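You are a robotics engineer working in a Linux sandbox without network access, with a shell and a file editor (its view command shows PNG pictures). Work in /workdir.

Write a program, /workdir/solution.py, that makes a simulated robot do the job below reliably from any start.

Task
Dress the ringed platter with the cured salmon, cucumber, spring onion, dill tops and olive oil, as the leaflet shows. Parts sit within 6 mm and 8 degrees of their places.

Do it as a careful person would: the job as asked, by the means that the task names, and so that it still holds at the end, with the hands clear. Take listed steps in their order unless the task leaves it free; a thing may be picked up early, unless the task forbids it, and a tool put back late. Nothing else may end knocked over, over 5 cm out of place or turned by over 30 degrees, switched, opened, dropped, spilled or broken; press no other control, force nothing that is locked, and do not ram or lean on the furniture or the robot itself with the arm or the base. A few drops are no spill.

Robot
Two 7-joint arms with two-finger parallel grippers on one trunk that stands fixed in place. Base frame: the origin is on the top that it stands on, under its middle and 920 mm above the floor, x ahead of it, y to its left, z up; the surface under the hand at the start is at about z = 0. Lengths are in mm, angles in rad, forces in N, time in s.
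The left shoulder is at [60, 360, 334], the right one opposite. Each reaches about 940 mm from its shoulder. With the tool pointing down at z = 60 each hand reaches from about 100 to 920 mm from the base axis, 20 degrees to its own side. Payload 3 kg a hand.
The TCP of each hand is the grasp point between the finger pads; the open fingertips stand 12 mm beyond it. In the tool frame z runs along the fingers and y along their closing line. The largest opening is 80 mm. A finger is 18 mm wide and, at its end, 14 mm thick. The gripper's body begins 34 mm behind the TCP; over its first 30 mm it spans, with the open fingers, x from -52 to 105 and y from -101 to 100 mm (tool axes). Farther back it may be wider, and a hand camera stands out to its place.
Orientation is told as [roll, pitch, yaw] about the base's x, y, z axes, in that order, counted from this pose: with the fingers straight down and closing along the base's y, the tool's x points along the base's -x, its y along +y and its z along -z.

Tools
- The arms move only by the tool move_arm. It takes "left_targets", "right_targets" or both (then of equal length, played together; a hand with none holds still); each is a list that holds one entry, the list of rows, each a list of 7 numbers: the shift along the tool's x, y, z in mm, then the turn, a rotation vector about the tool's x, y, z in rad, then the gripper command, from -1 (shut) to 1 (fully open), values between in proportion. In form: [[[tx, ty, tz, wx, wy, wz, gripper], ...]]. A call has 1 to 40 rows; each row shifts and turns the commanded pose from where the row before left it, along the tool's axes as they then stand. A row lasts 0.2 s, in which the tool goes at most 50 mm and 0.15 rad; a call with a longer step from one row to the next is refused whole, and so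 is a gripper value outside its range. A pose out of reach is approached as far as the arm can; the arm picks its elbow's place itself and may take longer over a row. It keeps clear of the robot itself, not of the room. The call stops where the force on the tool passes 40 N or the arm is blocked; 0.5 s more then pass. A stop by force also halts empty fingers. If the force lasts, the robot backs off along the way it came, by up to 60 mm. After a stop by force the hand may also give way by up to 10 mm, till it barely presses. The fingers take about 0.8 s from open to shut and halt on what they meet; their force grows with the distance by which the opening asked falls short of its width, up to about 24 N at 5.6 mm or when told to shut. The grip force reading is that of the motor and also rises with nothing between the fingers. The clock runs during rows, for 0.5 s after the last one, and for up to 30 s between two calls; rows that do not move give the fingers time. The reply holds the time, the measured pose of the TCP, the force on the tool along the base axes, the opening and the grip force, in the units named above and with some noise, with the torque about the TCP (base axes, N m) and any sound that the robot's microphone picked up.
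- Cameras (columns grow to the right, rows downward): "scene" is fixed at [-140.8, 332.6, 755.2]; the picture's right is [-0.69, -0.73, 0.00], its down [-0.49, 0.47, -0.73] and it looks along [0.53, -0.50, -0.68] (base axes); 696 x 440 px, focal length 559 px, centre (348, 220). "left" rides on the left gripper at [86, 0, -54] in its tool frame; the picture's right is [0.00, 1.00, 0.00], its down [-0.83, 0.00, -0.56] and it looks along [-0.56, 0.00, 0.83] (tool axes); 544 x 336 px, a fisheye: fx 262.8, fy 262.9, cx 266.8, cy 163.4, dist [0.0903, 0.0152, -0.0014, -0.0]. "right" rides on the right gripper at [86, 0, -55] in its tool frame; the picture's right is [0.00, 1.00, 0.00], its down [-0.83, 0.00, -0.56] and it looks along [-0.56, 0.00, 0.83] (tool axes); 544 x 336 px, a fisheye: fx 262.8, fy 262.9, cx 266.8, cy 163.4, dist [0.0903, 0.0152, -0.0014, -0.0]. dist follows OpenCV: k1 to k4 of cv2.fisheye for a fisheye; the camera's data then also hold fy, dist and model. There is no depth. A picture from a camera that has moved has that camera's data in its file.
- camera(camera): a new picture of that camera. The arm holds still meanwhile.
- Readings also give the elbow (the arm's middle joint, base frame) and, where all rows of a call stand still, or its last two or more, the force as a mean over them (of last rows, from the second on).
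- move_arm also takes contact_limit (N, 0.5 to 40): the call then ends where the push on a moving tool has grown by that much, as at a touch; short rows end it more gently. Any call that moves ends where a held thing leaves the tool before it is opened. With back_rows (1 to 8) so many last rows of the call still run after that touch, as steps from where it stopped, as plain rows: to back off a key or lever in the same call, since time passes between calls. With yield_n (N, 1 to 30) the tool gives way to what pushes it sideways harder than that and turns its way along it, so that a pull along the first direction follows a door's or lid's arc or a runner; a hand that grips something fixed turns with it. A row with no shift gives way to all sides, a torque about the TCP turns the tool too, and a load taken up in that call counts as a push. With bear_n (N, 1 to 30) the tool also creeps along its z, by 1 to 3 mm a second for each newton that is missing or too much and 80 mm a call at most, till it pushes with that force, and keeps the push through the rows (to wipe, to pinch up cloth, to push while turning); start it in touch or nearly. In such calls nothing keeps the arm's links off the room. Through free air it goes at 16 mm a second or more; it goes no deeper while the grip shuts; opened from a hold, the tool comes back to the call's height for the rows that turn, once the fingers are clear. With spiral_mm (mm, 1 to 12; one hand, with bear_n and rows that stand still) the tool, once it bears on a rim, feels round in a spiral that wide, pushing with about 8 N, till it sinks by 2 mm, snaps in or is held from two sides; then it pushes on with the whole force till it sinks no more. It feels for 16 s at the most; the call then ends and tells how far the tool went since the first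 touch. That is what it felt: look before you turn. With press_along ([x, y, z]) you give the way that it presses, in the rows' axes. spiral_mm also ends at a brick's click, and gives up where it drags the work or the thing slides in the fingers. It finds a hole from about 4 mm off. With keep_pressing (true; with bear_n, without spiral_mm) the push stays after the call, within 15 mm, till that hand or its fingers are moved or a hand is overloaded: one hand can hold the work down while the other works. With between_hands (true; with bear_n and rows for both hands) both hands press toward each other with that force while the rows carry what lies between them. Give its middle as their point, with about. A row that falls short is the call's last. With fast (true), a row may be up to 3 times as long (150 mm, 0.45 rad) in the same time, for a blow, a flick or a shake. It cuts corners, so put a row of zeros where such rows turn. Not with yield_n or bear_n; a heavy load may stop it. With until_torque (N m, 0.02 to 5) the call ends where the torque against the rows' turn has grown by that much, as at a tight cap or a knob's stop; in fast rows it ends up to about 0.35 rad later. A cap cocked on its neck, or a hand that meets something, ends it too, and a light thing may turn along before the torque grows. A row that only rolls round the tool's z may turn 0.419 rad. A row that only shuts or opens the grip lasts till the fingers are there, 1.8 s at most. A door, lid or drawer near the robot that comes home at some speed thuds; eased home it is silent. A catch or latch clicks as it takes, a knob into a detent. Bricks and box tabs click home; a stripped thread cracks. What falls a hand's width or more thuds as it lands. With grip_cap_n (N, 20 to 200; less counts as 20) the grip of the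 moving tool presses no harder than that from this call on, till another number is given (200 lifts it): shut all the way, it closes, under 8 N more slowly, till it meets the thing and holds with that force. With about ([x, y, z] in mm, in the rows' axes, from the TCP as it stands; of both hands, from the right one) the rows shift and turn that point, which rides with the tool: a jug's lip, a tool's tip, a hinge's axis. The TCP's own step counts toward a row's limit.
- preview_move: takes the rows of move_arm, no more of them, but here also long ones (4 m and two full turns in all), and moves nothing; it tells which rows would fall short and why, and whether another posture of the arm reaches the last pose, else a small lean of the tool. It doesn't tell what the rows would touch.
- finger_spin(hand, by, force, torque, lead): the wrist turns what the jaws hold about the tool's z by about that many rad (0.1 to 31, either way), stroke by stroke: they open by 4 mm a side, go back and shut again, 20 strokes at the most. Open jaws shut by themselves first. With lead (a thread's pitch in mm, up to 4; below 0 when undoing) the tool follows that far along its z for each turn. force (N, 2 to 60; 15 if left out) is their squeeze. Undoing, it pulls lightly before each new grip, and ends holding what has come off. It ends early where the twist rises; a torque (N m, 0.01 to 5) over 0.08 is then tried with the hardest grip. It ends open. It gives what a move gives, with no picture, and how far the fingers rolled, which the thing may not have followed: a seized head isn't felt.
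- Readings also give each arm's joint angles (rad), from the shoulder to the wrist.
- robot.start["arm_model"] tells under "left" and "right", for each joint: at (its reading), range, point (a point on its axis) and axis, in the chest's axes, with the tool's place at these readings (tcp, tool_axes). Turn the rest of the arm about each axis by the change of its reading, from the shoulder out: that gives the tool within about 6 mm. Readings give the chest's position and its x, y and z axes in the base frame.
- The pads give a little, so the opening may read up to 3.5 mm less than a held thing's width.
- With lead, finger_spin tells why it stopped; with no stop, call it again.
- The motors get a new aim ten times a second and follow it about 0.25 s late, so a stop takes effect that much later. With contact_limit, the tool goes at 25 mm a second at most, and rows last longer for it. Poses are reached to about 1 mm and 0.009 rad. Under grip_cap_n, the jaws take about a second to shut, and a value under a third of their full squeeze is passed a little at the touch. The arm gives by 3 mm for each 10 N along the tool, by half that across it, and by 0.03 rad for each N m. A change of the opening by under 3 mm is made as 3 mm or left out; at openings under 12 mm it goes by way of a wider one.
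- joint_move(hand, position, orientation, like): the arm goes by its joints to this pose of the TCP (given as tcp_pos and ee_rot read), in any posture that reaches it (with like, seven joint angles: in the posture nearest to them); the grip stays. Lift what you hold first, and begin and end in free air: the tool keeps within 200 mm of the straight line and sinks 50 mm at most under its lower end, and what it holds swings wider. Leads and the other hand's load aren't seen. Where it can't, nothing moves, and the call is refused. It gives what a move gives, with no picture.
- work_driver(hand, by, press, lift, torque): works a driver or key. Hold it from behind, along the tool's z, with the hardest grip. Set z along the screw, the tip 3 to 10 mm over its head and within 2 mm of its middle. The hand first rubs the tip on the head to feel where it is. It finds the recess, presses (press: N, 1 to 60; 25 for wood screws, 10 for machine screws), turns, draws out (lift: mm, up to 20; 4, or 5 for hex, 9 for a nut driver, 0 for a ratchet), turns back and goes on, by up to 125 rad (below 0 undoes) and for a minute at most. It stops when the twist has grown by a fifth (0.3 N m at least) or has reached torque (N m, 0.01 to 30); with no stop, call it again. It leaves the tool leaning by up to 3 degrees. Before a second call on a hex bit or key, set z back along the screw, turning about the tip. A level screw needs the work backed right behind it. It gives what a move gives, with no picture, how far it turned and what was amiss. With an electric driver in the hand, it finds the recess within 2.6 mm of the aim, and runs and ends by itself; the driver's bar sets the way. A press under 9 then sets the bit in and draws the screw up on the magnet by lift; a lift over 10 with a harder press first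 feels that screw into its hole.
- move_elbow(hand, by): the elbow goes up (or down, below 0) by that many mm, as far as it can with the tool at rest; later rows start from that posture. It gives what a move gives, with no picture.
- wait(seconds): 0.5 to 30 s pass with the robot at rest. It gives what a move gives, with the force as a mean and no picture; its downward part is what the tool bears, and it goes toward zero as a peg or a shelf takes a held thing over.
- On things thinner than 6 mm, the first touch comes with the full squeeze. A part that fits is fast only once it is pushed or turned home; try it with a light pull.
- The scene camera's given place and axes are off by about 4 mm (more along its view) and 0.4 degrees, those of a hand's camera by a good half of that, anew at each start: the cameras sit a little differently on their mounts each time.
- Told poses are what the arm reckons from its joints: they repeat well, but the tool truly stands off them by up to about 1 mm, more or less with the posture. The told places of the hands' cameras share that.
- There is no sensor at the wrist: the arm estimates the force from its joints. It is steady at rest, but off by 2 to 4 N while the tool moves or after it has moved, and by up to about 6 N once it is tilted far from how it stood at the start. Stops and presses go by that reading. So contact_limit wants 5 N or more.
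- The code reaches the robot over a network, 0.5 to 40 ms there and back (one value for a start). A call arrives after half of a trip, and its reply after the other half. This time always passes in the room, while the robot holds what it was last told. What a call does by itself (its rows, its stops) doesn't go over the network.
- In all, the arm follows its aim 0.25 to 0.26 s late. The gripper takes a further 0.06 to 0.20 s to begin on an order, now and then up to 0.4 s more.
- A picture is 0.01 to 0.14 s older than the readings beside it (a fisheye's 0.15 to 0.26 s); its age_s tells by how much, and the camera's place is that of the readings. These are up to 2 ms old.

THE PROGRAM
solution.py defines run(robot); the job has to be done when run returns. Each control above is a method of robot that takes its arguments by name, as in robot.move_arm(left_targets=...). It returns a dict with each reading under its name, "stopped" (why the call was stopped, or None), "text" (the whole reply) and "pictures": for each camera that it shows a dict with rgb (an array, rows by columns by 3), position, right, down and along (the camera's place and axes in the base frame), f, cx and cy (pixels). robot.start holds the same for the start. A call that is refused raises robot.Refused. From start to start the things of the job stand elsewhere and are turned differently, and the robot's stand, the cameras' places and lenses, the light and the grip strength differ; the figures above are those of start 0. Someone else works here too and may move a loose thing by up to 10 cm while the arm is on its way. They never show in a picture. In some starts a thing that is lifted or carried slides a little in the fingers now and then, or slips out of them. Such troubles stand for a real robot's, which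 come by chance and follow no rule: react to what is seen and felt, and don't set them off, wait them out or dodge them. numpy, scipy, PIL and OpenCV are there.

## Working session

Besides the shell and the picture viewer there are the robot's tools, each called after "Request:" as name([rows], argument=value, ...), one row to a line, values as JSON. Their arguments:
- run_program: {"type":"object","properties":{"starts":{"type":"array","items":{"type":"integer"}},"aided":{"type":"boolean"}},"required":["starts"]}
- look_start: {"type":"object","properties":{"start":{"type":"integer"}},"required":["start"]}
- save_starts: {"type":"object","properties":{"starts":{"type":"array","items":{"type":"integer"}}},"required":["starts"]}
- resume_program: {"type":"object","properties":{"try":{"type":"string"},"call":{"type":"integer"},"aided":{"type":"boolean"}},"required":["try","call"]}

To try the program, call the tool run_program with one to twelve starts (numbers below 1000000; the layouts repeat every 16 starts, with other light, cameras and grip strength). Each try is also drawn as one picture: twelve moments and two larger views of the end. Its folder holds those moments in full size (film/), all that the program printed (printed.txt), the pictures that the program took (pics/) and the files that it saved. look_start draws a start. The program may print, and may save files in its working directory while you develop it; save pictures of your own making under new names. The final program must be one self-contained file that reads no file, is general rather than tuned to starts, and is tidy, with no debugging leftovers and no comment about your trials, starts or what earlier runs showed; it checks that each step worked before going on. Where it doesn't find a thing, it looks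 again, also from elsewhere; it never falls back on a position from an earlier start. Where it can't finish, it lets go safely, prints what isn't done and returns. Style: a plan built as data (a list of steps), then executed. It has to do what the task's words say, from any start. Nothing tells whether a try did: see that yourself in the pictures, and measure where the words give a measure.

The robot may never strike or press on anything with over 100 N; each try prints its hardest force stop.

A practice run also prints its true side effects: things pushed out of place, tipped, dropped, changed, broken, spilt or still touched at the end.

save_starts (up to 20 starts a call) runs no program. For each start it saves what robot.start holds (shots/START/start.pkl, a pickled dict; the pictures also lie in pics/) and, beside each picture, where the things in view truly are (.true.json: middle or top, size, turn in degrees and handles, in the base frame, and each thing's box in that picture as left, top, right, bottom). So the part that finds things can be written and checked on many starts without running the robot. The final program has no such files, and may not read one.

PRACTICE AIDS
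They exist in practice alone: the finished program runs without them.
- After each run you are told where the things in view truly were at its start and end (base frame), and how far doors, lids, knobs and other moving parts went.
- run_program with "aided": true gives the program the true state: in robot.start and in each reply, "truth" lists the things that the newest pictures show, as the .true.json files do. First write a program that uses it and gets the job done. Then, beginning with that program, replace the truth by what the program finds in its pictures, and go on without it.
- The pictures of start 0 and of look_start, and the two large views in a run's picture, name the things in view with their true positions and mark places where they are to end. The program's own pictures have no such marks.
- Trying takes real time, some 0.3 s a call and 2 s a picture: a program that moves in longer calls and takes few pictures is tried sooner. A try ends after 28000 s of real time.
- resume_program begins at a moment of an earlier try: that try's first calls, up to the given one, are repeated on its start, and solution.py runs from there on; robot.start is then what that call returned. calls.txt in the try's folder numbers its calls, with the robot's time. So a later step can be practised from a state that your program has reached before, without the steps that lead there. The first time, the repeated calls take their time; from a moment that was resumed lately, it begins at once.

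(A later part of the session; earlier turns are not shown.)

```bash
cd /workdir/dev; cat src/00_head.py src/30_scene.py src/40_view.py
```

```text
"""Dress the ringed platter as its leaflet shows.

The hand cameras map the counter and measure each part; a model of the arms and of the counter
chooses the hand, the grasp and the way. Lengths are in mm, angles in rad, poses are 4 x 4
matrices in the base frame.
"""
from collections import namedtuple
from contextlib import suppress
from dataclasses import dataclass, field, replace

import cv2
import numpy as np
from scipy import ndimage
from scipy.optimize import least_squares
from scipy.sparse.csgraph import dijkstra
from scipy.spatial.transform import Rotation

UP = np.array([0.0, 0.0, 1.0])
DOWNWARD = np.diag([-1.0, 1.0, -1.0])
DEG = np.pi / 180


class Setback(Exception):
    """A step did not work out; it may be tried again from a fresh look."""
# ---------------------------------------------------------------- the things on the counter

# The opening at which the pads touch a part, by how much they close further to hold it, from which
# force on it is held well, by how much a looser grip is tightened, and which force would harm it.
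Pinch = namedtuple("Pinch", "width bite least step most", defaults=[1.0, np.inf])


@dataclass(frozen=True)
class Kind:
    """A kind of part. All are round; heights run along the axis from the lower end."""
    name: str
    colour: str
    bulk: tuple       # cylinders (from, to, radius) that enclose it
    outline: tuple    # circles (height, radius) that span what the cameras measure
    handle: tuple     # the heights between which the pads may hold it
    pinch: Pinch
    rim: tuple = ()   # height, radius and width of a bright band on its top
    crown: tuple = ()  # circles that span its leaves

    @property
    def height(self):
        return self.bulk[-1][1]

    @property
    def radius(self):
        return self.bulk[-1][2]

    @property
    def slender(self):
        return len(self.bulk) > 1


OIL = Kind("olive oil dish", "yellow", ((0, 27, 24.5),), ((17, 21.0), (27, 21.8)),
           (10, 27), Pinch(48.0, 3.0, 2.0), rim=(27, 23.2, 2.0))
CUP = Kind("cucumber cup", "green", ((0, 26, 23),), ((0, 22.8), (25.7, 22.8)),
           (8, 26), Pinch(46.0, 3.0, 2.0), rim=(25.7, 20.0, 6.0))
CURL = Kind("cucumber curl", "green", ((0, 27, 22.5),), ((0, 21.5), (25, 21.5)),
            (8, 25), Pinch(44.5, 3.8, 2.0))
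SALMON = Kind("salmon roll", "red", ((0, 30, 14),), ((0, 13.2), (27, 13.4)),
              (3, 28), Pinch(28.0, 0.3, 1.5, 0.35, 6.0))
ONION = Kind("spring onion brush", "green", ((0, 48, 6.5), (48, 64, 9)), ((0, 5.6), (41, 5.4)),
             (38, 58), Pinch(12.8, 2.3, 2.0), crown=((41, 5.4), (60, 8)))
DILL = Kind("dill top", "green", ((0, 40, 2.5), (40, 52, 9), (52, 72, 15)), ((0, 2.0), (38, 2.0)),
            (52, 66), Pinch(32.8, 1.0, 3.0, 0.4, 12.0), crown=((38, 2), (58, 13), (67, 10)))


@dataclass(eq=False)
class Part:
    kind: Kind
    foot: np.ndarray
    axis: np.ndarray
    belly: np.ndarray = field(default_factory=lambda: np.zeros(3))  # the way to its heavy side
    step: tuple = None       # the step of the plan that it fulfils where it is
    inspected: bool = False  # it has been looked at from close by
    failures: int = 0        # how often it could not be taken

    def at(self, height):
        return self.foot + self.axis * height

    @property
    def middle(self):
        return self.at(self.kind.height / 2)

    @property
    def tilt(self):
        return angle_between(self.axis, UP)

    @property
    def frame(self):
        return pose(self.foot, swing(UP, self.axis))

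    def moved(self, frame):
        return Part(self.kind, carried(frame, self.foot[None])[0], frame[:3, :3] @ self.axis,
                    frame[:3, :3] @ self.belly)

    def balls(self):
        return beads([(self.at(a + min(r, b - a) / 2), self.at(b - min(r, b - a) / 2), r)
                      for a, b, r in self.kind.bulk])

    def distance(self, points):
        height = (points - self.foot) @ self.axis
        across = norm(points - self.foot - height[..., None] * self.axis)
        return np.min([prism_distance(across - r, np.abs(height - (a + b) / 2) - (b - a) / 2)
                       for a, b, r in self.kind.bulk], 0)


PLATTER_RADIUS, PLATTER_RIM, PLATTER_FLOOR = 115.3, 14.0, 9.0
RING_CIRCLE, RING_RADIUS, RING_TOP = 68.0, 29.0, 12.0
BOARD_TOP, PLATE_TOP = 8.0, 28.0
RACK_SIZE, RACK_FLOOR = np.array([200.0, 44.0, 22.0]), 5.0
RACK_HOLES = np.arange(-80, 81, 32)
LEAFLET_SIZE, LEAFLET_MARGIN = np.array([135.0, 420.0, 265.0]), 6.0
WORK_WIDTH = 400.0
MAP_CORNER, MAP_CELL, MAP_SHAPE = np.array([60.0, -780.0]), 3.0, (250, 440)


def map_points(height):
    cells = MAP_CORNER + MAP_CELL * np.stack(np.indices(MAP_SHAPE), -1)
    return np.dstack([cells, np.full(MAP_SHAPE, float(height))])


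def map_lookup(grid, points):
    index = np.moveaxis((points[..., :2] - MAP_CORNER) / MAP_CELL, -1, 0)
    return ndimage.map_coordinates(grid, index, order=1, mode="nearest")


@dataclass
class Scene:
    """What is known of the counter."""
    platter: np.ndarray = None   # frame under its middle, x toward the ring nearest the leaflet
    platter_radius: float = PLATTER_RADIUS
    leaflet: np.ndarray = None   # frame at the middle of its lower edge, x toward its back
    rack: np.ndarray = None      # frame under its middle, x along it
    boards: np.ndarray = field(  # map of the signed distance from the cutting boards
        default_factory=lambda: np.full(MAP_SHAPE, 200.0))
    bare: np.ndarray = None      # map of how far the bare counter extends round each cell
    unknown: float = 270.0       # the height up to which things may stand that are not mapped yet
    cramped: bool = False        # the usual margins leave no way to take a part
    columns: list = field(default_factory=list)
    plates: list = field(default_factory=list)
    parts: list = field(default_factory=list)

    def loose_parts(self, kind=None):
        return [part for part in self.parts if part.step is None and kind in (None, part.kind)]

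    def discs(self):
        return [(self.platter[:2, 3], PLATTER_RADIUS, PLATTER_RIM)] + self.plates

    def in_work_area(self, points, margin=0):
        return np.abs(points[..., 1] - self.platter[1, 3] - 40) < WORK_WIDTH - margin

    def support(self, points):
        """The height of the surface under each point."""
        height = np.where(map_lookup(self.boards, points) < 0, BOARD_TOP, 0.0)
        on_platter = norm(points[..., :2] - self.platter[:2, 3]) < PLATTER_RADIUS
        return np.where(on_platter, PLATTER_FLOOR, height)

    def leaflet_distance(self, points):
        x, y, z = np.moveaxis(carried(inverse(self.leaflet), points), -1, 0)
        depth, width, height = LEAFLET_SIZE
        off_face = (z * depth - x * height) / np.hypot(depth, height)
        return prism_distance(np.abs(y) - width / 2, np.maximum(off_face, z - height))

    def leaflet_outline(self):
        corners = LEAFLET_SIZE * np.array([(0, -0.5, 0), (0, 0.5, 0), (1, 0.5, 1), (1, -0.5, 1)])
        sides = np.linspace(corners, np.roll(corners, -1, 0), 20, axis=1)
        return carried(self.leaflet, sides.reshape(-1, 3))

    def rack_distance(self, points):
        if self.rack is None:
            return np.full(points.shape[:-1], np.inf)
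        across = rectangle_distance(carried(inverse(self.rack), points), RACK_SIZE)
        return prism_distance(across, points[..., 2] - RACK_SIZE[2])

    def column_distance(self, points):
        """Distance of each point from the columns that carry the robot's shoulders."""
        across = np.min([norm(points[..., :2] - column) for column in self.columns], 0)
        z = points[..., 2]
        return prism_distance(across - np.interp(z, (90, 150), (72, 58)), z - 390)

    def may_hold_part(self, points):
        return self.in_work_area(points) & (self.leaflet_distance(points) > 8)

    def has_room_for(self, part):
        """Whether the part can be where it seems to be: in no other, and above the counter."""
        upper = part.at(0.75 * part.kind.height)[None]
        lowest = min(part.at(height)[2] - radius * np.sin(part.tilt)
                     for height, radius in ((0, 0), *part.kind.outline))
        return (min(lowest, upper[0, 2]) > -7
                and all(other.distance(upper)[0] > 0 for other in self.parts if other is not part))

    def hides(self, points, eye, but=()):
        """Whether a part, the rack or the platter's rings stand between each point and the eye."""
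        steps = np.array([0, 2, 5, 9, 14, 20, 27, 35, 44, 54, 65, 77])
        line = points[:, None] + unit(eye - points)[:, None] * steps[:, None]
        hidden = (self.support(points) == PLATTER_FLOOR) & (points[:, 2] < RING_TOP + 1)
        for part in self.parts:
            if part not in but and (norm(points - part.middle) < 120).any():
                hidden |= (part.distance(line) < 1.5).any(1)
        return hidden | (self.rack_distance(line) < 1).any(1)

    def green_behind(self, points, eye, but=()):
        """Whether the eye sees each point against a green part."""
        line = points[:, None] + unit(points - eye)[:, None] * np.arange(4, 200, 5)[:, None]
        backed = np.zeros(len(points), bool)
        for part in set(self.parts) - set(but):
            if part.kind.colour == "green" and (norm(points - part.middle) < 220).any():
                backed |= (part.distance(line) < 1).any(1)
        return backed

    def distance(self, points, but=()):
        """Signed distance of each point from everything known, except the parts in `but`."""
        z = points[..., 2]
        if self.leaflet is None:
            return z - self.unknown
        unseen = prism_distance(WORK_WIDTH + 150 - np.abs(points[..., 1] - self.platter[1, 3]),
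                                z - 290)
        leaflet_margin, part_margin = (0, -2) if self.cramped else (LEAFLET_MARGIN, 0)
        result = np.minimum(self.leaflet_distance(points) - leaflet_margin, unseen)
        low = points[z < 190]
        height = low[:, 2]
        gaps = [height - self.unknown,
                prism_distance(map_lookup(self.boards, low), height - BOARD_TOP)]
        gaps += [prism_distance(norm(low[:, :2] - middle) - radius, height - top)
                 for middle, radius, top in self.discs()]
        gaps = np.min(gaps + [self.rack_distance(low)], 0)
        for part in self.parts:
            if part not in but:
                x, y, _ = part.middle
                near = np.flatnonzero((np.abs(low[:, 0] - x) < 130) & (np.abs(low[:, 1] - y) < 130))
                gaps[near] = np.minimum(gaps[near], part.distance(low[near]) - part_margin)
        result[z < 190] = np.minimum(result[z < 190], gaps)
        return result
# ---------------------------------------------------------------- pictures


class Lens:
    """A hand camera: its fisheye, its white, and how it sits against where it is said to sit."""

    def __init__(self, picture):
        self.focal = np.array([picture["f"], picture["fy"]])
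        self.centre = np.array([picture["cx"], picture["cy"]])
        self.terms = [*picture["dist"][::-1], 1.0]
        self.correction = np.eye(4)
        self.white = None

    def project(self, points):
        across = np.maximum(np.hypot(points[..., 0], points[..., 1]), 1e-9)
        angle = np.minimum(np.arctan2(across, points[..., 2]), 1.8)
        bent = angle * np.polyval(self.terms, angle * angle)
        return points[..., :2] * (bent / across)[..., None] * self.focal + self.centre


def camera_pose(picture):
    axes = np.array([picture["right"], picture["down"], picture["along"]]).T
    return pose(picture["position"], Rotation.from_matrix(axes).as_matrix())


def sample(image, spots):
    """The image's values at pixel places (..., 2)."""
    if image.ndim == 3:
        return np.stack([sample(image[..., k], spots) for k in range(3)], -1)
    return ndimage.map_coordinates(image, [spots[..., 1], spots[..., 0]], np.float32, order=1,
                                   mode="nearest")


def ramp(value, low, high):
    return np.clip((value - low) / (high - low), 0, 1)


def between(value, low, high, soft):
    return ramp(np.minimum(value - low, high - value), -soft, soft)


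# Tests on red, green and blue, which are scaled so that the platter has 100 of each.
COLOURS = {
    "green": lambda r, g, b: ramp((1.15 * g - r - 0.15 * b - 0.6) / (g + 4), 0.02, 0.1) * (b < g),
    "stalk": lambda r, g, b: ramp(g / (r + 0.5), 0.9, 0.96) * between(b / (g + 0.5), 0.2, 0.95, 0.05),
    "leaf": lambda r, g, b: COLOURS["green"](r, g, b) * ramp(r, 26, 16),
    "red": lambda r, g, b: ramp((r - 1.55 * g) / (r + 5), 0.02, 0.16),
    "yellow": lambda r, g, b: between((r - 1.5) / (g + 0.5), 0.96, 1.27, 0.04)
    * ramp((b + 1) / (g + 0.5), 0.44, 0.3),
    "wood": lambda r, g, b: between(r / (g + 0.5), 1.14, 1.5, 0.04)
    * between(b / (g + 0.5), 0.35, 0.9, 0.05) * ramp(g, 16, 26),
    "pale": lambda r, g, b: between(b / (r + 0.5), 0.75, 1.35, 0.06) * ramp(g, 25, 40),
    "white": lambda r, g, b: between(b / (r + 0.5), 0.8, 1.3, 0.06) * ramp(g, 50, 66),
    "grey": lambda r, g, b: between(b / (r + 0.5), 0.65, 1.4, 0.06) * ramp(g, 66, 50)
    * (1 - COLOURS["green"](r, g, b)),
    "blue": lambda r, g, b: ramp(b / (g + 3), 1.2, 1.6),
    "dark": lambda r, g, b: ramp(np.maximum(r, b), 32, 22) * (1 - COLOURS["green"](r, g, b)),
}


class View:
    """One picture of a hand camera, with the places where the robot itself is in the way."""

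    def __init__(self, picture, lens, tool, gap, bodies):
        self.rgb, self.lens = np.asarray(picture["rgb"]), lens
        self.told = camera_pose(picture)
        self.masks = {}
        self.clear_depth = np.full(self.rgb.shape[:2], 5000, np.float32)
        hand = np.split(finger_points(gap), 2)
        hand += [np.array([(x, y + d, z) for x in (-20, 24) for d in (0, 20) for z in (-34, -50)])
                 for y in range(-100, 100, 20)]
        for ball in sorted(bodies, key=lambda ball: -norm(ball[:3] - self.eye)):
            sight = ball[:3] - self.eye
            if angle_between(sight, self.told[:3, 2]) < 1.3:
                self.cover(carried(pose(ball[:3], swing(UP, sight)), circle(ball[3], 0, 16)),
                           norm(sight))
        for points in hand:
            self.cover(carried(tool, points), 0, margin=9)
        self.clear_depth[[0, 1, -2, -1]] = self.clear_depth[:, [0, 1, -2, -1]] = 0

    def cover(self, points, depth, margin=0):
        hull = cv2.convexHull(self.project(points).round().astype(np.int32))
        cv2.fillConvexPoly(self.clear_depth, hull, float(depth))
        cv2.polylines(self.clear_depth, [hull], True, float(depth), 2 * margin + 1)

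    @property
    def frame(self):
        return self.told @ self.lens.correction

    @property
    def eye(self):
        return self.frame[:3, 3]

    def project(self, points):
        frame = self.frame
        return self.lens.project((points - frame[:3, 3]) @ frame[:3, :3])

    def shows(self, points, spots=None):
        """Whether each point is in the picture and not behind the robot."""
        spots = self.project(points) if spots is None else spots
        index = np.clip(spots.round().astype(int), 0, np.array(self.rgb.shape[1::-1]) - 1)
        return self.clear_depth[index[..., 1], index[..., 0]] > norm(points - self.eye)

    def unexplained(self, scene, but=()):
        """An image that is 0 where the leaflet or a known part shows, and 1 elsewhere."""
        image = np.ones(self.rgb.shape[:2], np.uint8)
        cv2.fillPoly(image, [self.project(scene.leaflet_outline()).astype(np.int32)], 0)
        for part in set(scene.parts) - set(but):
            for low, high, radius in part.kind.bulk:
                points = np.vstack([circle(radius + 3, h, 16) for h in (low - 2, high + 3)])
                spots = self.project(carried(part.frame, points))
                if angle_between(part.middle - self.eye, self.told[:3, 2]) < 1.3:
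                    cv2.fillConvexPoly(image, cv2.convexHull(spots.round().astype(np.int32)), 0)
        return image

    def pixel_size(self, point):
        return norm(point - self.eye) / self.lens.focal[0]

    def mask(self, colour):
        """How surely each pixel has the colour, from 0 to 1."""
        if colour not in self.masks:
            smooth = cv2.GaussianBlur(self.rgb.astype(np.float32), (0, 0), 0.8)
            r, g, b = np.moveaxis(smooth * (100 / self.lens.white), -1, 0)
            self.masks[colour] = COLOURS[colour](r, g, b).astype(np.float32)
        return self.masks[colour]


def consensus(views, points, image_of, prior=0.0):
    """The mean, over the views that show each point, of an image made from each view."""
    total, weight = np.zeros(points.shape[:-1]), np.full(points.shape[:-1], prior + 1e-6)
    for view in views:
        spots = view.project(points)
        shown = view.shows(points, spots)
        total += shown * sample(image_of(view), spots)
        weight += shown
    return total / weight


def coloured(views, points, colour):
    return consensus(views, points, lambda view: view.mask(colour))
```

```bash
cd /workdir/dev; cat src/52_fit.py src/54_detect.py
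```

```text
# ---------------------------------------------------------------- measuring a part

# How far a guess may be off: sideways, in height, in tilt; and how far to search for edges.
Doubt = namedtuple("Doubt", "sideways height tilt reaches")
ROUGH = Doubt(12.0, 4.0, 20 * DEG, (9, 6, 4, 2.5, 2))
CLOSE = Doubt(4.0, 4.0, 12 * DEG, (5, 3, 2))
LEVEL = Doubt(8.0, 0.02, 0.02 * DEG, (5, 3, 2))
HELD = Doubt(3.0, 3.0, 6 * DEG, (7, 5, 3, 2))
SLID = Doubt(2.0, 2.0, 0.02 * DEG, (7, 5, 3, 2))
SOCKETED = Doubt(4.0, 0.02, 1 * DEG, (4, 2))
Edges = namedtuple("Edges", "points spots normals weights")


def silhouette(part, view):
    """Points of the part's frame that outline its colour in the view, and their pixel normals."""
    points = np.vstack([circle(radius, height, 40) for height, radius in part.kind.outline])
    spots = view.project(carried(part.frame, points)).astype(np.float32)
    if part.kind is OIL:
        seen = [cv2.pointPolygonTest(spots[40:] if k < 40 else spots[:40], spot.tolist(), False) > 0
                for k, spot in enumerate(spots)]
        if sum(seen) < 8:
            return np.zeros((0, 3)), np.zeros((0, 2))
        points, spots = points[seen], spots[seen]
    hull = cv2.convexHull(spots, returnPoints=False)[:, 0]
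    hull = np.r_[hull, hull[0]]
    way = np.r_[0, np.cumsum(norm(np.diff(spots[hull], axis=0)))]
    marks = np.linspace(0, way[-1], 72, endpoint=False)
    piece = np.searchsorted(way, marks, "right") - 1
    normals = unit(spots[hull[piece + 1]] - spots[hull[piece]])[:, ::-1] * [1, -1]
    points = np.stack([np.interp(marks, way, column) for column in points[hull].T], -1)
    real = points[:, 2] < (part.kind.outline[-1][0] - 0.1 if part.kind.slender else np.inf)
    return points[real], normals[real]


def colour_edges(part, view, reach):
    """Where the part's colour ends, searched across its expected outline."""
    points, normals = silhouette(part, view)
    spots = view.project(carried(part.frame, points))
    size = view.pixel_size(part.middle)
    steps = np.arange(-int(2 * reach / size) - 8, int(2 * reach / size) + 9) / 2
    lines = spots[:, None] + steps[:, None] * normals[:, None]
    kernel = np.r_[np.ones(6), 0, -np.ones(6)] / 6

    def filtered(values, weights):
        return ndimage.correlate1d(values, weights, axis=1, mode="nearest")

    colours = sample(view.rgb, lines)
    if part.kind is ONION:  # its stalk fades from green to white
        contrast = norm(filtered(np.sqrt(colours / view.lens.white), kernel))
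        fall = filtered(sample(view.mask("stalk"), lines), kernel.clip(0)) * np.tanh(4 * contrast)
    else:
        fall = filtered(sample(view.mask(part.kind.colour), lines), kernel)
    best = (fall * (1 - 0.5 * (steps / steps[-1]) ** 2)).argmax(1)
    change = norm(ndimage.gaussian_filter1d(colours, 1.2, axis=1, order=1))
    change = change ** 4 * np.exp(-((steps - steps[best, None] + 0.3) / 1.7) ** 2) + 1e-12
    spots = spots + ((change * steps).sum(1) / change.sum(1))[:, None] * normals
    return Edges(points, spots, normals, ramp(fall[np.arange(len(best)), best], 0.25, 0.6))


def rim_band(part, view, reach):
    """Where the bright rim on top of a cup or dish is seen."""
    height, radius, width = part.kind.rim
    outward = circle(1.0, 0, 48)
    steps = np.arange(-reach - width, reach + width + 0.01, 0.25)
    lines = view.project(carried(part.frame, outward[:, None] * (radius + steps)[:, None]
                                 + height * UP))
    level = np.sqrt(sample(view.rgb, lines) @ ([0.0, 0.4, 0.6] / view.lens.white))
    rise = ndimage.gaussian_filter1d(level, 2.0, order=1, mode="nearest")
    half = round(2 * width)
    band = np.sqrt(np.maximum(rise[:, :-2 * half], 0) * np.maximum(-rise[:, 2 * half:], 0))
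    band *= 1 - 0.5 * (steps[half:-half] / steps[half]) ** 2
    spots = lines[np.arange(len(lines)), half + band.argmax(1)]
    ring = lines[:, len(steps) // 2]
    along = unit(np.roll(ring, 1, 0) - np.roll(ring, -1, 0))
    return Edges(radius * outward + height * UP, spots, along[:, ::-1] * [1, -1],
                 ramp(band.max(1), 0.004, 0.015))


def seen_edges(part, view, scene, reach, but):
    """All edges of the part that nothing hides in the view."""
    found = [colour_edges(part, view, reach)]
    if part.kind.rim and angle_between(view.eye - part.at(part.kind.height), part.axis) < 62 * DEG:
        found.append(rim_band(part, view, reach))
    edges = Edges(*(np.concatenate(column) for column in zip(*found)))
    points = carried(part.frame, edges.points)
    clear = view.shows(points) & view.shows(points, edges.spots)
    clear &= ~scene.hides(points, view.eye, but)
    if part.kind is DILL and part.tilt < 45 * DEG:
        clear &= ~scene.green_behind(points, view.eye, but)
    return Edges(*(column[clear] for column in edges))


def fit(guess, views, scene, doubt, but=()):
    """The part as the views show it, and the share of its edges that bear this out."""
    scales = np.array([doubt.sideways, doubt.sideways, doubt.height, doubt.tilt, doubt.tilt])
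    across = guess.frame[:3, :2]

    def changed(values):
        change = values * scales
        spin = rotation_matrix(across @ change[3:])
        return pose(guess.middle + change[:3], spin) @ pose(-guess.middle)

    def misses(values, seen):
        frame = changed(values)
        return np.concatenate([((view.project(carried(frame, edges.points)) - edges.spots)
                                * edges.normals).sum(-1) / blur for view, edges, blur in seen])

    values = np.zeros(5)
    for reach in doubt.reaches:
        part, seen = guess.moved(changed(values)), []
        back = inverse(changed(values)) @ part.frame
        for view in views:
            edges = seen_edges(part, view, scene, reach, but)
            blur = np.hypot(0.7, 0.6 / view.pixel_size(part.middle))
            seen.append((view, edges._replace(points=carried(back, edges.points)), blur))
        if sum(len(edges.points) for _, edges, _ in seen) < 12:
            return guess, 0.0
        weights = np.concatenate([edges.weights for _, edges, _ in seen])
        for _ in range(4):
            miss = misses(values, seen)
            slopes = np.stack([misses(values + 0.01 * e, seen) - miss for e in np.eye(5)], 1) / 0.01
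            trust = 0.2 * weights / (1 + (miss / (0.6 * reach)) ** 2)
            values = values - np.linalg.solve(slopes.T * trust @ slopes + np.eye(5),
                                              slopes.T * trust @ miss + values)
    agreement = weights * np.exp(-(misses(values, seen) / 2) ** 2)
    return guess.moved(changed(values)), agreement.mean()


def agreeing_edges(part, agreement, views, scene):
    """How many edges bear out a fitted part; its agreement says little where few are in sight."""
    return agreement * sum(len(seen_edges(part, view, scene, 2, ()).points) for view in views)


def overlaps(parts, views, scene, but=()):
    """How well each of some accounts of one part covers the patch of its colour, from 0 to 1."""
    shared, joint = np.zeros(len(parts)), np.full(len(parts), 1e-6)
    for view in views:
        drawn = np.zeros((len(parts), *view.rgb.shape[:2]), np.uint8)
        for image, part in zip(drawn, parts):
            crown = [circle(radius, height, 12) for height, radius in part.kind.crown]
            for points in [silhouette(part, view)[0], np.reshape(crown, (-1, 3))]:
                points = carried(part.frame, points)
                points = points[scene.rack_distance(points) > -1]
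                if len(points):
                    spots = (8 * view.project(points)).astype(np.int32)
                    cv2.fillConvexPoly(image, cv2.convexHull(spots), 1, shift=3)
        size = view.pixel_size(parts[0].middle)
        window = cv2.dilate(drawn.max(0), np.ones((3, 3)), iterations=1 + int(9 / size))
        window = (window * view.unexplained(scene, but) > 0) & (view.clear_depth > 1000)
        seen, drawn = view.mask(parts[0].kind.colour)[window], drawn[:, window]
        shared += size * np.minimum(drawn, seen).sum(1)
        joint += size * np.maximum(drawn, seen).sum(1)
    return shared / joint
# ---------------------------------------------------------------- finding parts

VOXEL = 4.0
FAIR_AGREEMENT = 0.45
DILL_PLAY = 2.4   # how far a dill top's stem can stand off the middle of a roll's hole
DILL_BULGE = 2.3  # how far the middle of its leaves lies off its axis


def carve(views, points, colour, scene):
    """How surely each point lies in something of the colour that is none of the known parts."""
    flat = points.reshape(-1, 3)
    hits, misses, open_ = np.zeros(len(flat)), np.zeros(len(flat)), np.arange(len(flat))
    for view in views:
        spots = view.project(flat[open_])
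        shown = view.shows(flat[open_], spots)
        weight = sample(view.unexplained(scene), spots[shown])
        value = sample(cv2.dilate(view.mask(colour), np.ones((2, 2))), spots[shown] + 0.5)
        hits[open_[shown]] += weight * value
        misses[open_[shown]] += weight * (1 - value)
        open_ = open_[misses[open_] < 3.5 + 2 * hits[open_]]
    return (hits / (hits + misses + 0.01) * ramp(hits, 1.0, 1.5)).reshape(points.shape[:-1])


def best_views(views, point, count=5):
    """Views that show the surroundings of the point from near by and from different sides."""
    around = point + circle(22, 0, 8)
    worth = np.array([view.shows(around).mean() ** 2 / view.pixel_size(point) for view in views])
    lines = np.array([view.eye - point for view in views])
    chosen = []
    while len(chosen) < count and worth.max() > 0.01:
        chosen.append(views[worth.argmax()])
        worth *= ramp(angle_between(lines, lines[worth.argmax()]), 0, 30 * DEG)
    return chosen


def face_colours(part, views, height, radii):
    """Colours on rings across the part at that height, from the view that faces them best."""
    outward = part.axis * np.sign(height - part.kind.height / 2)
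    points = carried(part.frame, circle(np.array(radii)[:, None, None], height, 36))
    facing = [np.cos(angle_between(view.eye - part.middle, outward)) * view.shows(points).mean()
              for view in views]
    view = views[np.argmax(facing)]
    return sample(view.rgb, view.project(points)) * 100 / view.lens.white


def paleness(part, views):
    """How pale the green on top of the part is: a cup's cut face is, a curl's skin is not."""
    r, g, b = np.moveaxis(face_colours(part, views, 25, (15, 17, 19, 21)), -1, 0)
    return np.median((b / (g + 5) * (b < 0.9 * g)).max(0))


def turned_round(part):
    return Part(part.kind, part.at(part.kind.outline[-1][0]), -part.axis)


def flat_end_down(part, views):
    """A lying salmon roll, with its foot at the end that is smooth."""
    roughness = [np.log(face_colours(part, views, height, (7, 9, 11))[..., 0] + 6).std()
                 for height, _ in part.kind.outline]
    return part if roughness[0] < roughness[1] else turned_round(part)


def drooping(part, views, scene, but):
    """A dill top in the rack, leaning to the side to which its head spreads."""
    sides = unit(np.cross(UP, [view.eye - part.middle for view in views]))
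    steps, offsets = np.arange(-22, 23), []
    for view, side in zip(views, sides):
        points = part.at(np.arange(45, 95)[:, None, None]) + steps[:, None] * side
        green = sample(view.mask("green") * view.unexplained(scene, but), view.project(points))
        offsets.append((green @ steps).sum() / (green.sum() + 1))
    axis = unit(UP + 3 * DEG * unit(np.linalg.lstsq(sides, offsets, rcond=0.1)[0]))
    return Part(part.kind, part.at(28) - 28 * axis, axis)


def settled(part, views, scene, but=()):
    """A part that seems to stand level or in the rack, taken as standing exactly so."""
    if part.kind.slender:
        if part.tilt < 25 * DEG:
            foot = np.r_[part.middle[:2], RACK_FLOOR]
            if scene.rack_distance(foot[None])[0] < 0:
                part = fit(Part(part.kind, foot, UP), views, scene, SOCKETED, but)[0]
                return drooping(part, views, scene, but) if part.kind is DILL else part
        return part
    ground = scene.support(part.foot[None])[0]
    ends = np.array([part.foot, part.at(part.kind.height)])
    lying = np.r_[part.middle[:2], ground + part.kind.outline[0][1]]
    if abs(part.axis[2]) < 0.2 and norm(part.middle - lying) < 4 and not np.ptp(scene.support(ends)):
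        axis = unit(part.axis * [1, 1, 0])
        return Part(part.kind, lying - axis * part.kind.height / 2, axis)
    level = np.ptp(scene.support(part.foot + circle(0.3 * part.kind.radius, 0, 8))) == 0
    if part.tilt > (10 if level else 6) * DEG or abs(part.foot[2] - ground) > 3.5:
        return part
    if scene.support(part.foot + circle(part.kind.radius - 2, 0, 16)).max() > ground:
        return part
    return fit(Part(part.kind, np.r_[part.middle[:2], ground], UP), views, scene, LEVEL, but)[0]


def round_part_at(middle, kind, views, scene):
    """The best account of a round part at about that place, and how well it agrees."""
    def attempt(kind, axis):
        return fit(Part(kind, middle - axis * kind.height / 2, axis), views, scene, ROUGH)

    part, agreement = attempt(kind, UP)
    if kind is CURL:
        cup, as_cup = attempt(CUP, UP)
        if paleness(part, views) + as_cup - agreement > 0.22:
            part, agreement = cup, as_cup
    if kind is SALMON or part.kind is CURL and agreement < 0.55:
        lying = max((attempt(kind, axis) for axis in circle(1.0, 0, 8)[:4]), key=lambda f: f[1])
        if lying[1] > agreement + 0.04:
            part, agreement = lying
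    if part.tilt > 130 * DEG:
        part = turned_round(part)
    return part, agreement


def find_round_parts(views, scene, points, kind):
    """Enter in the scene the parts of the kind's colour and size that it lacks."""
    filled = carve(views, points, kind.colour, scene) * scene.may_hold_part(points)
    sides = np.array([1.25 * kind.radius, 1.25 * kind.radius, 4 if kind is OIL else 16]) / VOXEL
    if kind is OIL:
        sides[:2] = 4
    solid = ndimage.uniform_filter(filled, sides.round()) > 0.68
    score = ndimage.gaussian_filter(filled, kind.radius / VOXEL / 2, mode="constant") * solid
    raised = points[..., 2] - scene.support(points[:, :, :1]) - kind.height / 2
    score *= np.where(np.abs(raised) < 6, 2, 1)
    while score.max() > 0:
        index = np.unravel_index(score.argmax(), score.shape)
        middle = points[index] - UP * (raised[index] if abs(raised[index]) < 6 else 0)
        score *= norm((points - middle) * [1, 1, 0.4]) > 1.3 * kind.radius
        part, agreement = round_part_at(middle, kind, best_views(views, middle), scene)
        if agreement > FAIR_AGREEMENT and scene.has_room_for(part):
            scene.parts.append(part)


def longest_streak(filled, points):
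    """The two ends of the best filled straight line of voxels, or None."""
    seeds = np.argwhere(filled > 0.6)
    if not len(seeds):
        return None
    seeds = seeds[::1 + len(seeds) // 1500]
    rise = (np.arange(300) + 0.5) / 300
    ways = heading(2.4 * np.arange(300)) * np.sqrt(1 - rise ** 2)[:, None] + rise[:, None] * UP
    soft = 0.7 * filled + 0.3 * ndimage.gaussian_filter(filled, 1.0)

    def along(seed, way, steps):
        index = seed[..., None, :] + way[..., None, :] * steps[:, None]
        return ndimage.map_coordinates(soft, np.moveaxis(index, -1, 0), order=1)

    score = along(seeds[:, None], ways, np.linspace(-6.5, 6.5, 10)).mean(-1)
    k, j = np.unravel_index(score.argmax(), score.shape)
    if score[k, j] < 0.33:
        return None
    steps = np.arange(0, 14, 0.5)
    ends = [sign * steps[np.cumsum(along(seeds[k], sign * ways[j], steps) - 0.3).argmax()]
            for sign in (-1, 1)]
    return [points[tuple(seeds[k])] + VOXEL * end * ways[j] for end in ends]


def find_parts_in_rack(views, scene, points):
    """Enter in the scene the parts in the holes of the rack that it lacks."""
    for foot in carried(scene.rack, np.array([(x, 0, RACK_FLOOR) for x in RACK_HOLES])):
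        stalk = foot + circle(1.5, 0, 4) + UP * np.arange(26, 56, 3)[:, None, None]
        if (norm(points[..., 0, :] - foot).min() < 10 and scene.has_room_for(Part(ONION, foot, UP))
                and carve(views, stalk, "green", scene).mean() > 0.5):
            near = best_views(views, foot + 40 * UP)
            guesses = [fit(Part(kind, foot, UP), near, scene, SOCKETED)[0] for kind in (ONION, DILL)]
            cover = overlaps(guesses, near, scene)
            if cover.max() > 0.25:
                scene.parts.append(guesses[cover.argmax()])


def find_slender_parts(views, scene, points):
    """Enter in the scene the onion brushes and dill tops that it lacks."""
    filled = carve(views, points, "green", scene) * scene.may_hold_part(points)
    while (ends := longest_streak(filled, points)) is not None:
        middle, axis = np.mean(ends, 0), unit(ends[1] - ends[0] + 1e-3 * UP)
        near = best_views(views, middle)
        guesses = [Part(kind, head - way * (kind.height + 1), way) for kind in (ONION, DILL)
                   for head, way in zip(ends, (-axis, axis))]
        guesses = [fit(guess, near, scene, ROUGH)[0] for guess in guesses]
        guesses = [replace(guess, foot=guess.at(shift)) for guess in guesses
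                   for shift in range(-32, 25, 4)]
        cover = overlaps(guesses, near, scene)
        part, agreement = fit(guesses[cover.argmax()], near, scene, CLOSE)
        streak = Part(ONION, middle - axis * ONION.height / 2, axis)
        filled *= streak.distance(points) > 1
        if agreement > FAIR_AGREEMENT and scene.has_room_for(part):
            scene.parts.append(part)
            left = filled > 0.1
            filled[left] = carve(views, points[left], "green", scene)


def find_parts(views, scene, low, high):
    """Enter in the scene all parts between two corners of the counter that it lacks."""
    points = np.stack(np.mgrid[low[0]:high[0]:VOXEL, low[1]:high[1]:VOXEL, 2:96:VOXEL], -1)
    known = len(scene.parts)
    for kind in (CURL, SALMON, OIL):
        find_round_parts(views, scene, points, kind)
    if scene.rack is not None:
        find_parts_in_rack(views, scene, points)
    find_slender_parts(views, scene, points)
    for part in scene.parts[known:]:
        measure(part, views, scene)
    for part in scene.parts[known:][::-1]:
        if not scene.has_room_for(part):
            scene.parts.remove(part)


def is_gone(part, views, scene):
    """Whether a view has a free sight of where the part was, and does not show it there."""
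    if part.kind.slender:
        core = np.array([part.at(h) for h in np.linspace(4, 0.85 * part.kind.height, 16)])
    else:
        height = part.kind.outline[0][0] + 3 if part.kind is OIL else 0.75 * part.kind.height
        core = carried(part.frame, circle(0.55 * part.kind.radius, height, 16))
    shares = []
    for view in views:
        free = view.shows(core) & ~scene.hides(core, view.eye, [part])
        if free.sum() > 5:
            mask = cv2.dilate(view.mask(part.kind.colour), np.ones((5, 5)))
            shares.append(sample(mask, view.project(core[free])).mean())
    return bool(shares) and np.mean(shares) < 0.6


def measure(part, views, scene):
    """Bring a part of the scene up to date, and tell whether the views bear it out."""
    views = best_views(views, part.middle)
    found, agreement = fit(part, views, scene, CLOSE, [part])
    if agreement < FAIR_AGREEMENT:
        return False
    found = settled(found, views, scene, [part])
    part.foot, part.axis = found.foot, found.axis
    return True


def measure_seated(part, views, scene):
    """The same for a part that was set into another; a slender one can only tip in its hole."""
    found, agreement = fit(part, views, scene, LEVEL, [part])
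    needed = 0.3 if part.kind is OIL else FAIR_AGREEMENT  # its rim hardly shows against white
    if agreement < needed or is_gone(part, views, scene):
        return False
    if part.kind.slender:
        part.axis = unit(found.at(part.kind.outline[-1][0] - 4) - part.foot)
    else:
        part.foot = found.foot
    return True


def bushy_side(dill):
    return turn(UP, 30 * DEG) @ dill.belly


def measure_planted(dill, roll, views):
    """The same for a dill top in a roll. Its stem hardly shows, so its head has to tell."""
    offsets = np.mgrid[-22:23, -22:23, 44:66].reshape(3, -1).T
    leaves = np.prod([sample(view.mask("leaf"), view.project(roll.foot + offsets))
                      for view in views], 0)
    head = leaves @ offsets / (leaves.sum() + 1) - DILL_BULGE * bushy_side(dill)
    aside = norm(head[:2])
    if leaves.sum() < 500 or aside > 13:
        return False
    rim = np.r_[head[:2] * DILL_PLAY / max(aside, DILL_PLAY), SALMON.height]
    dill.axis = unit(head - rim)
    dill.foot = roll.foot + rim - SALMON.height * dill.axis
    return True
```

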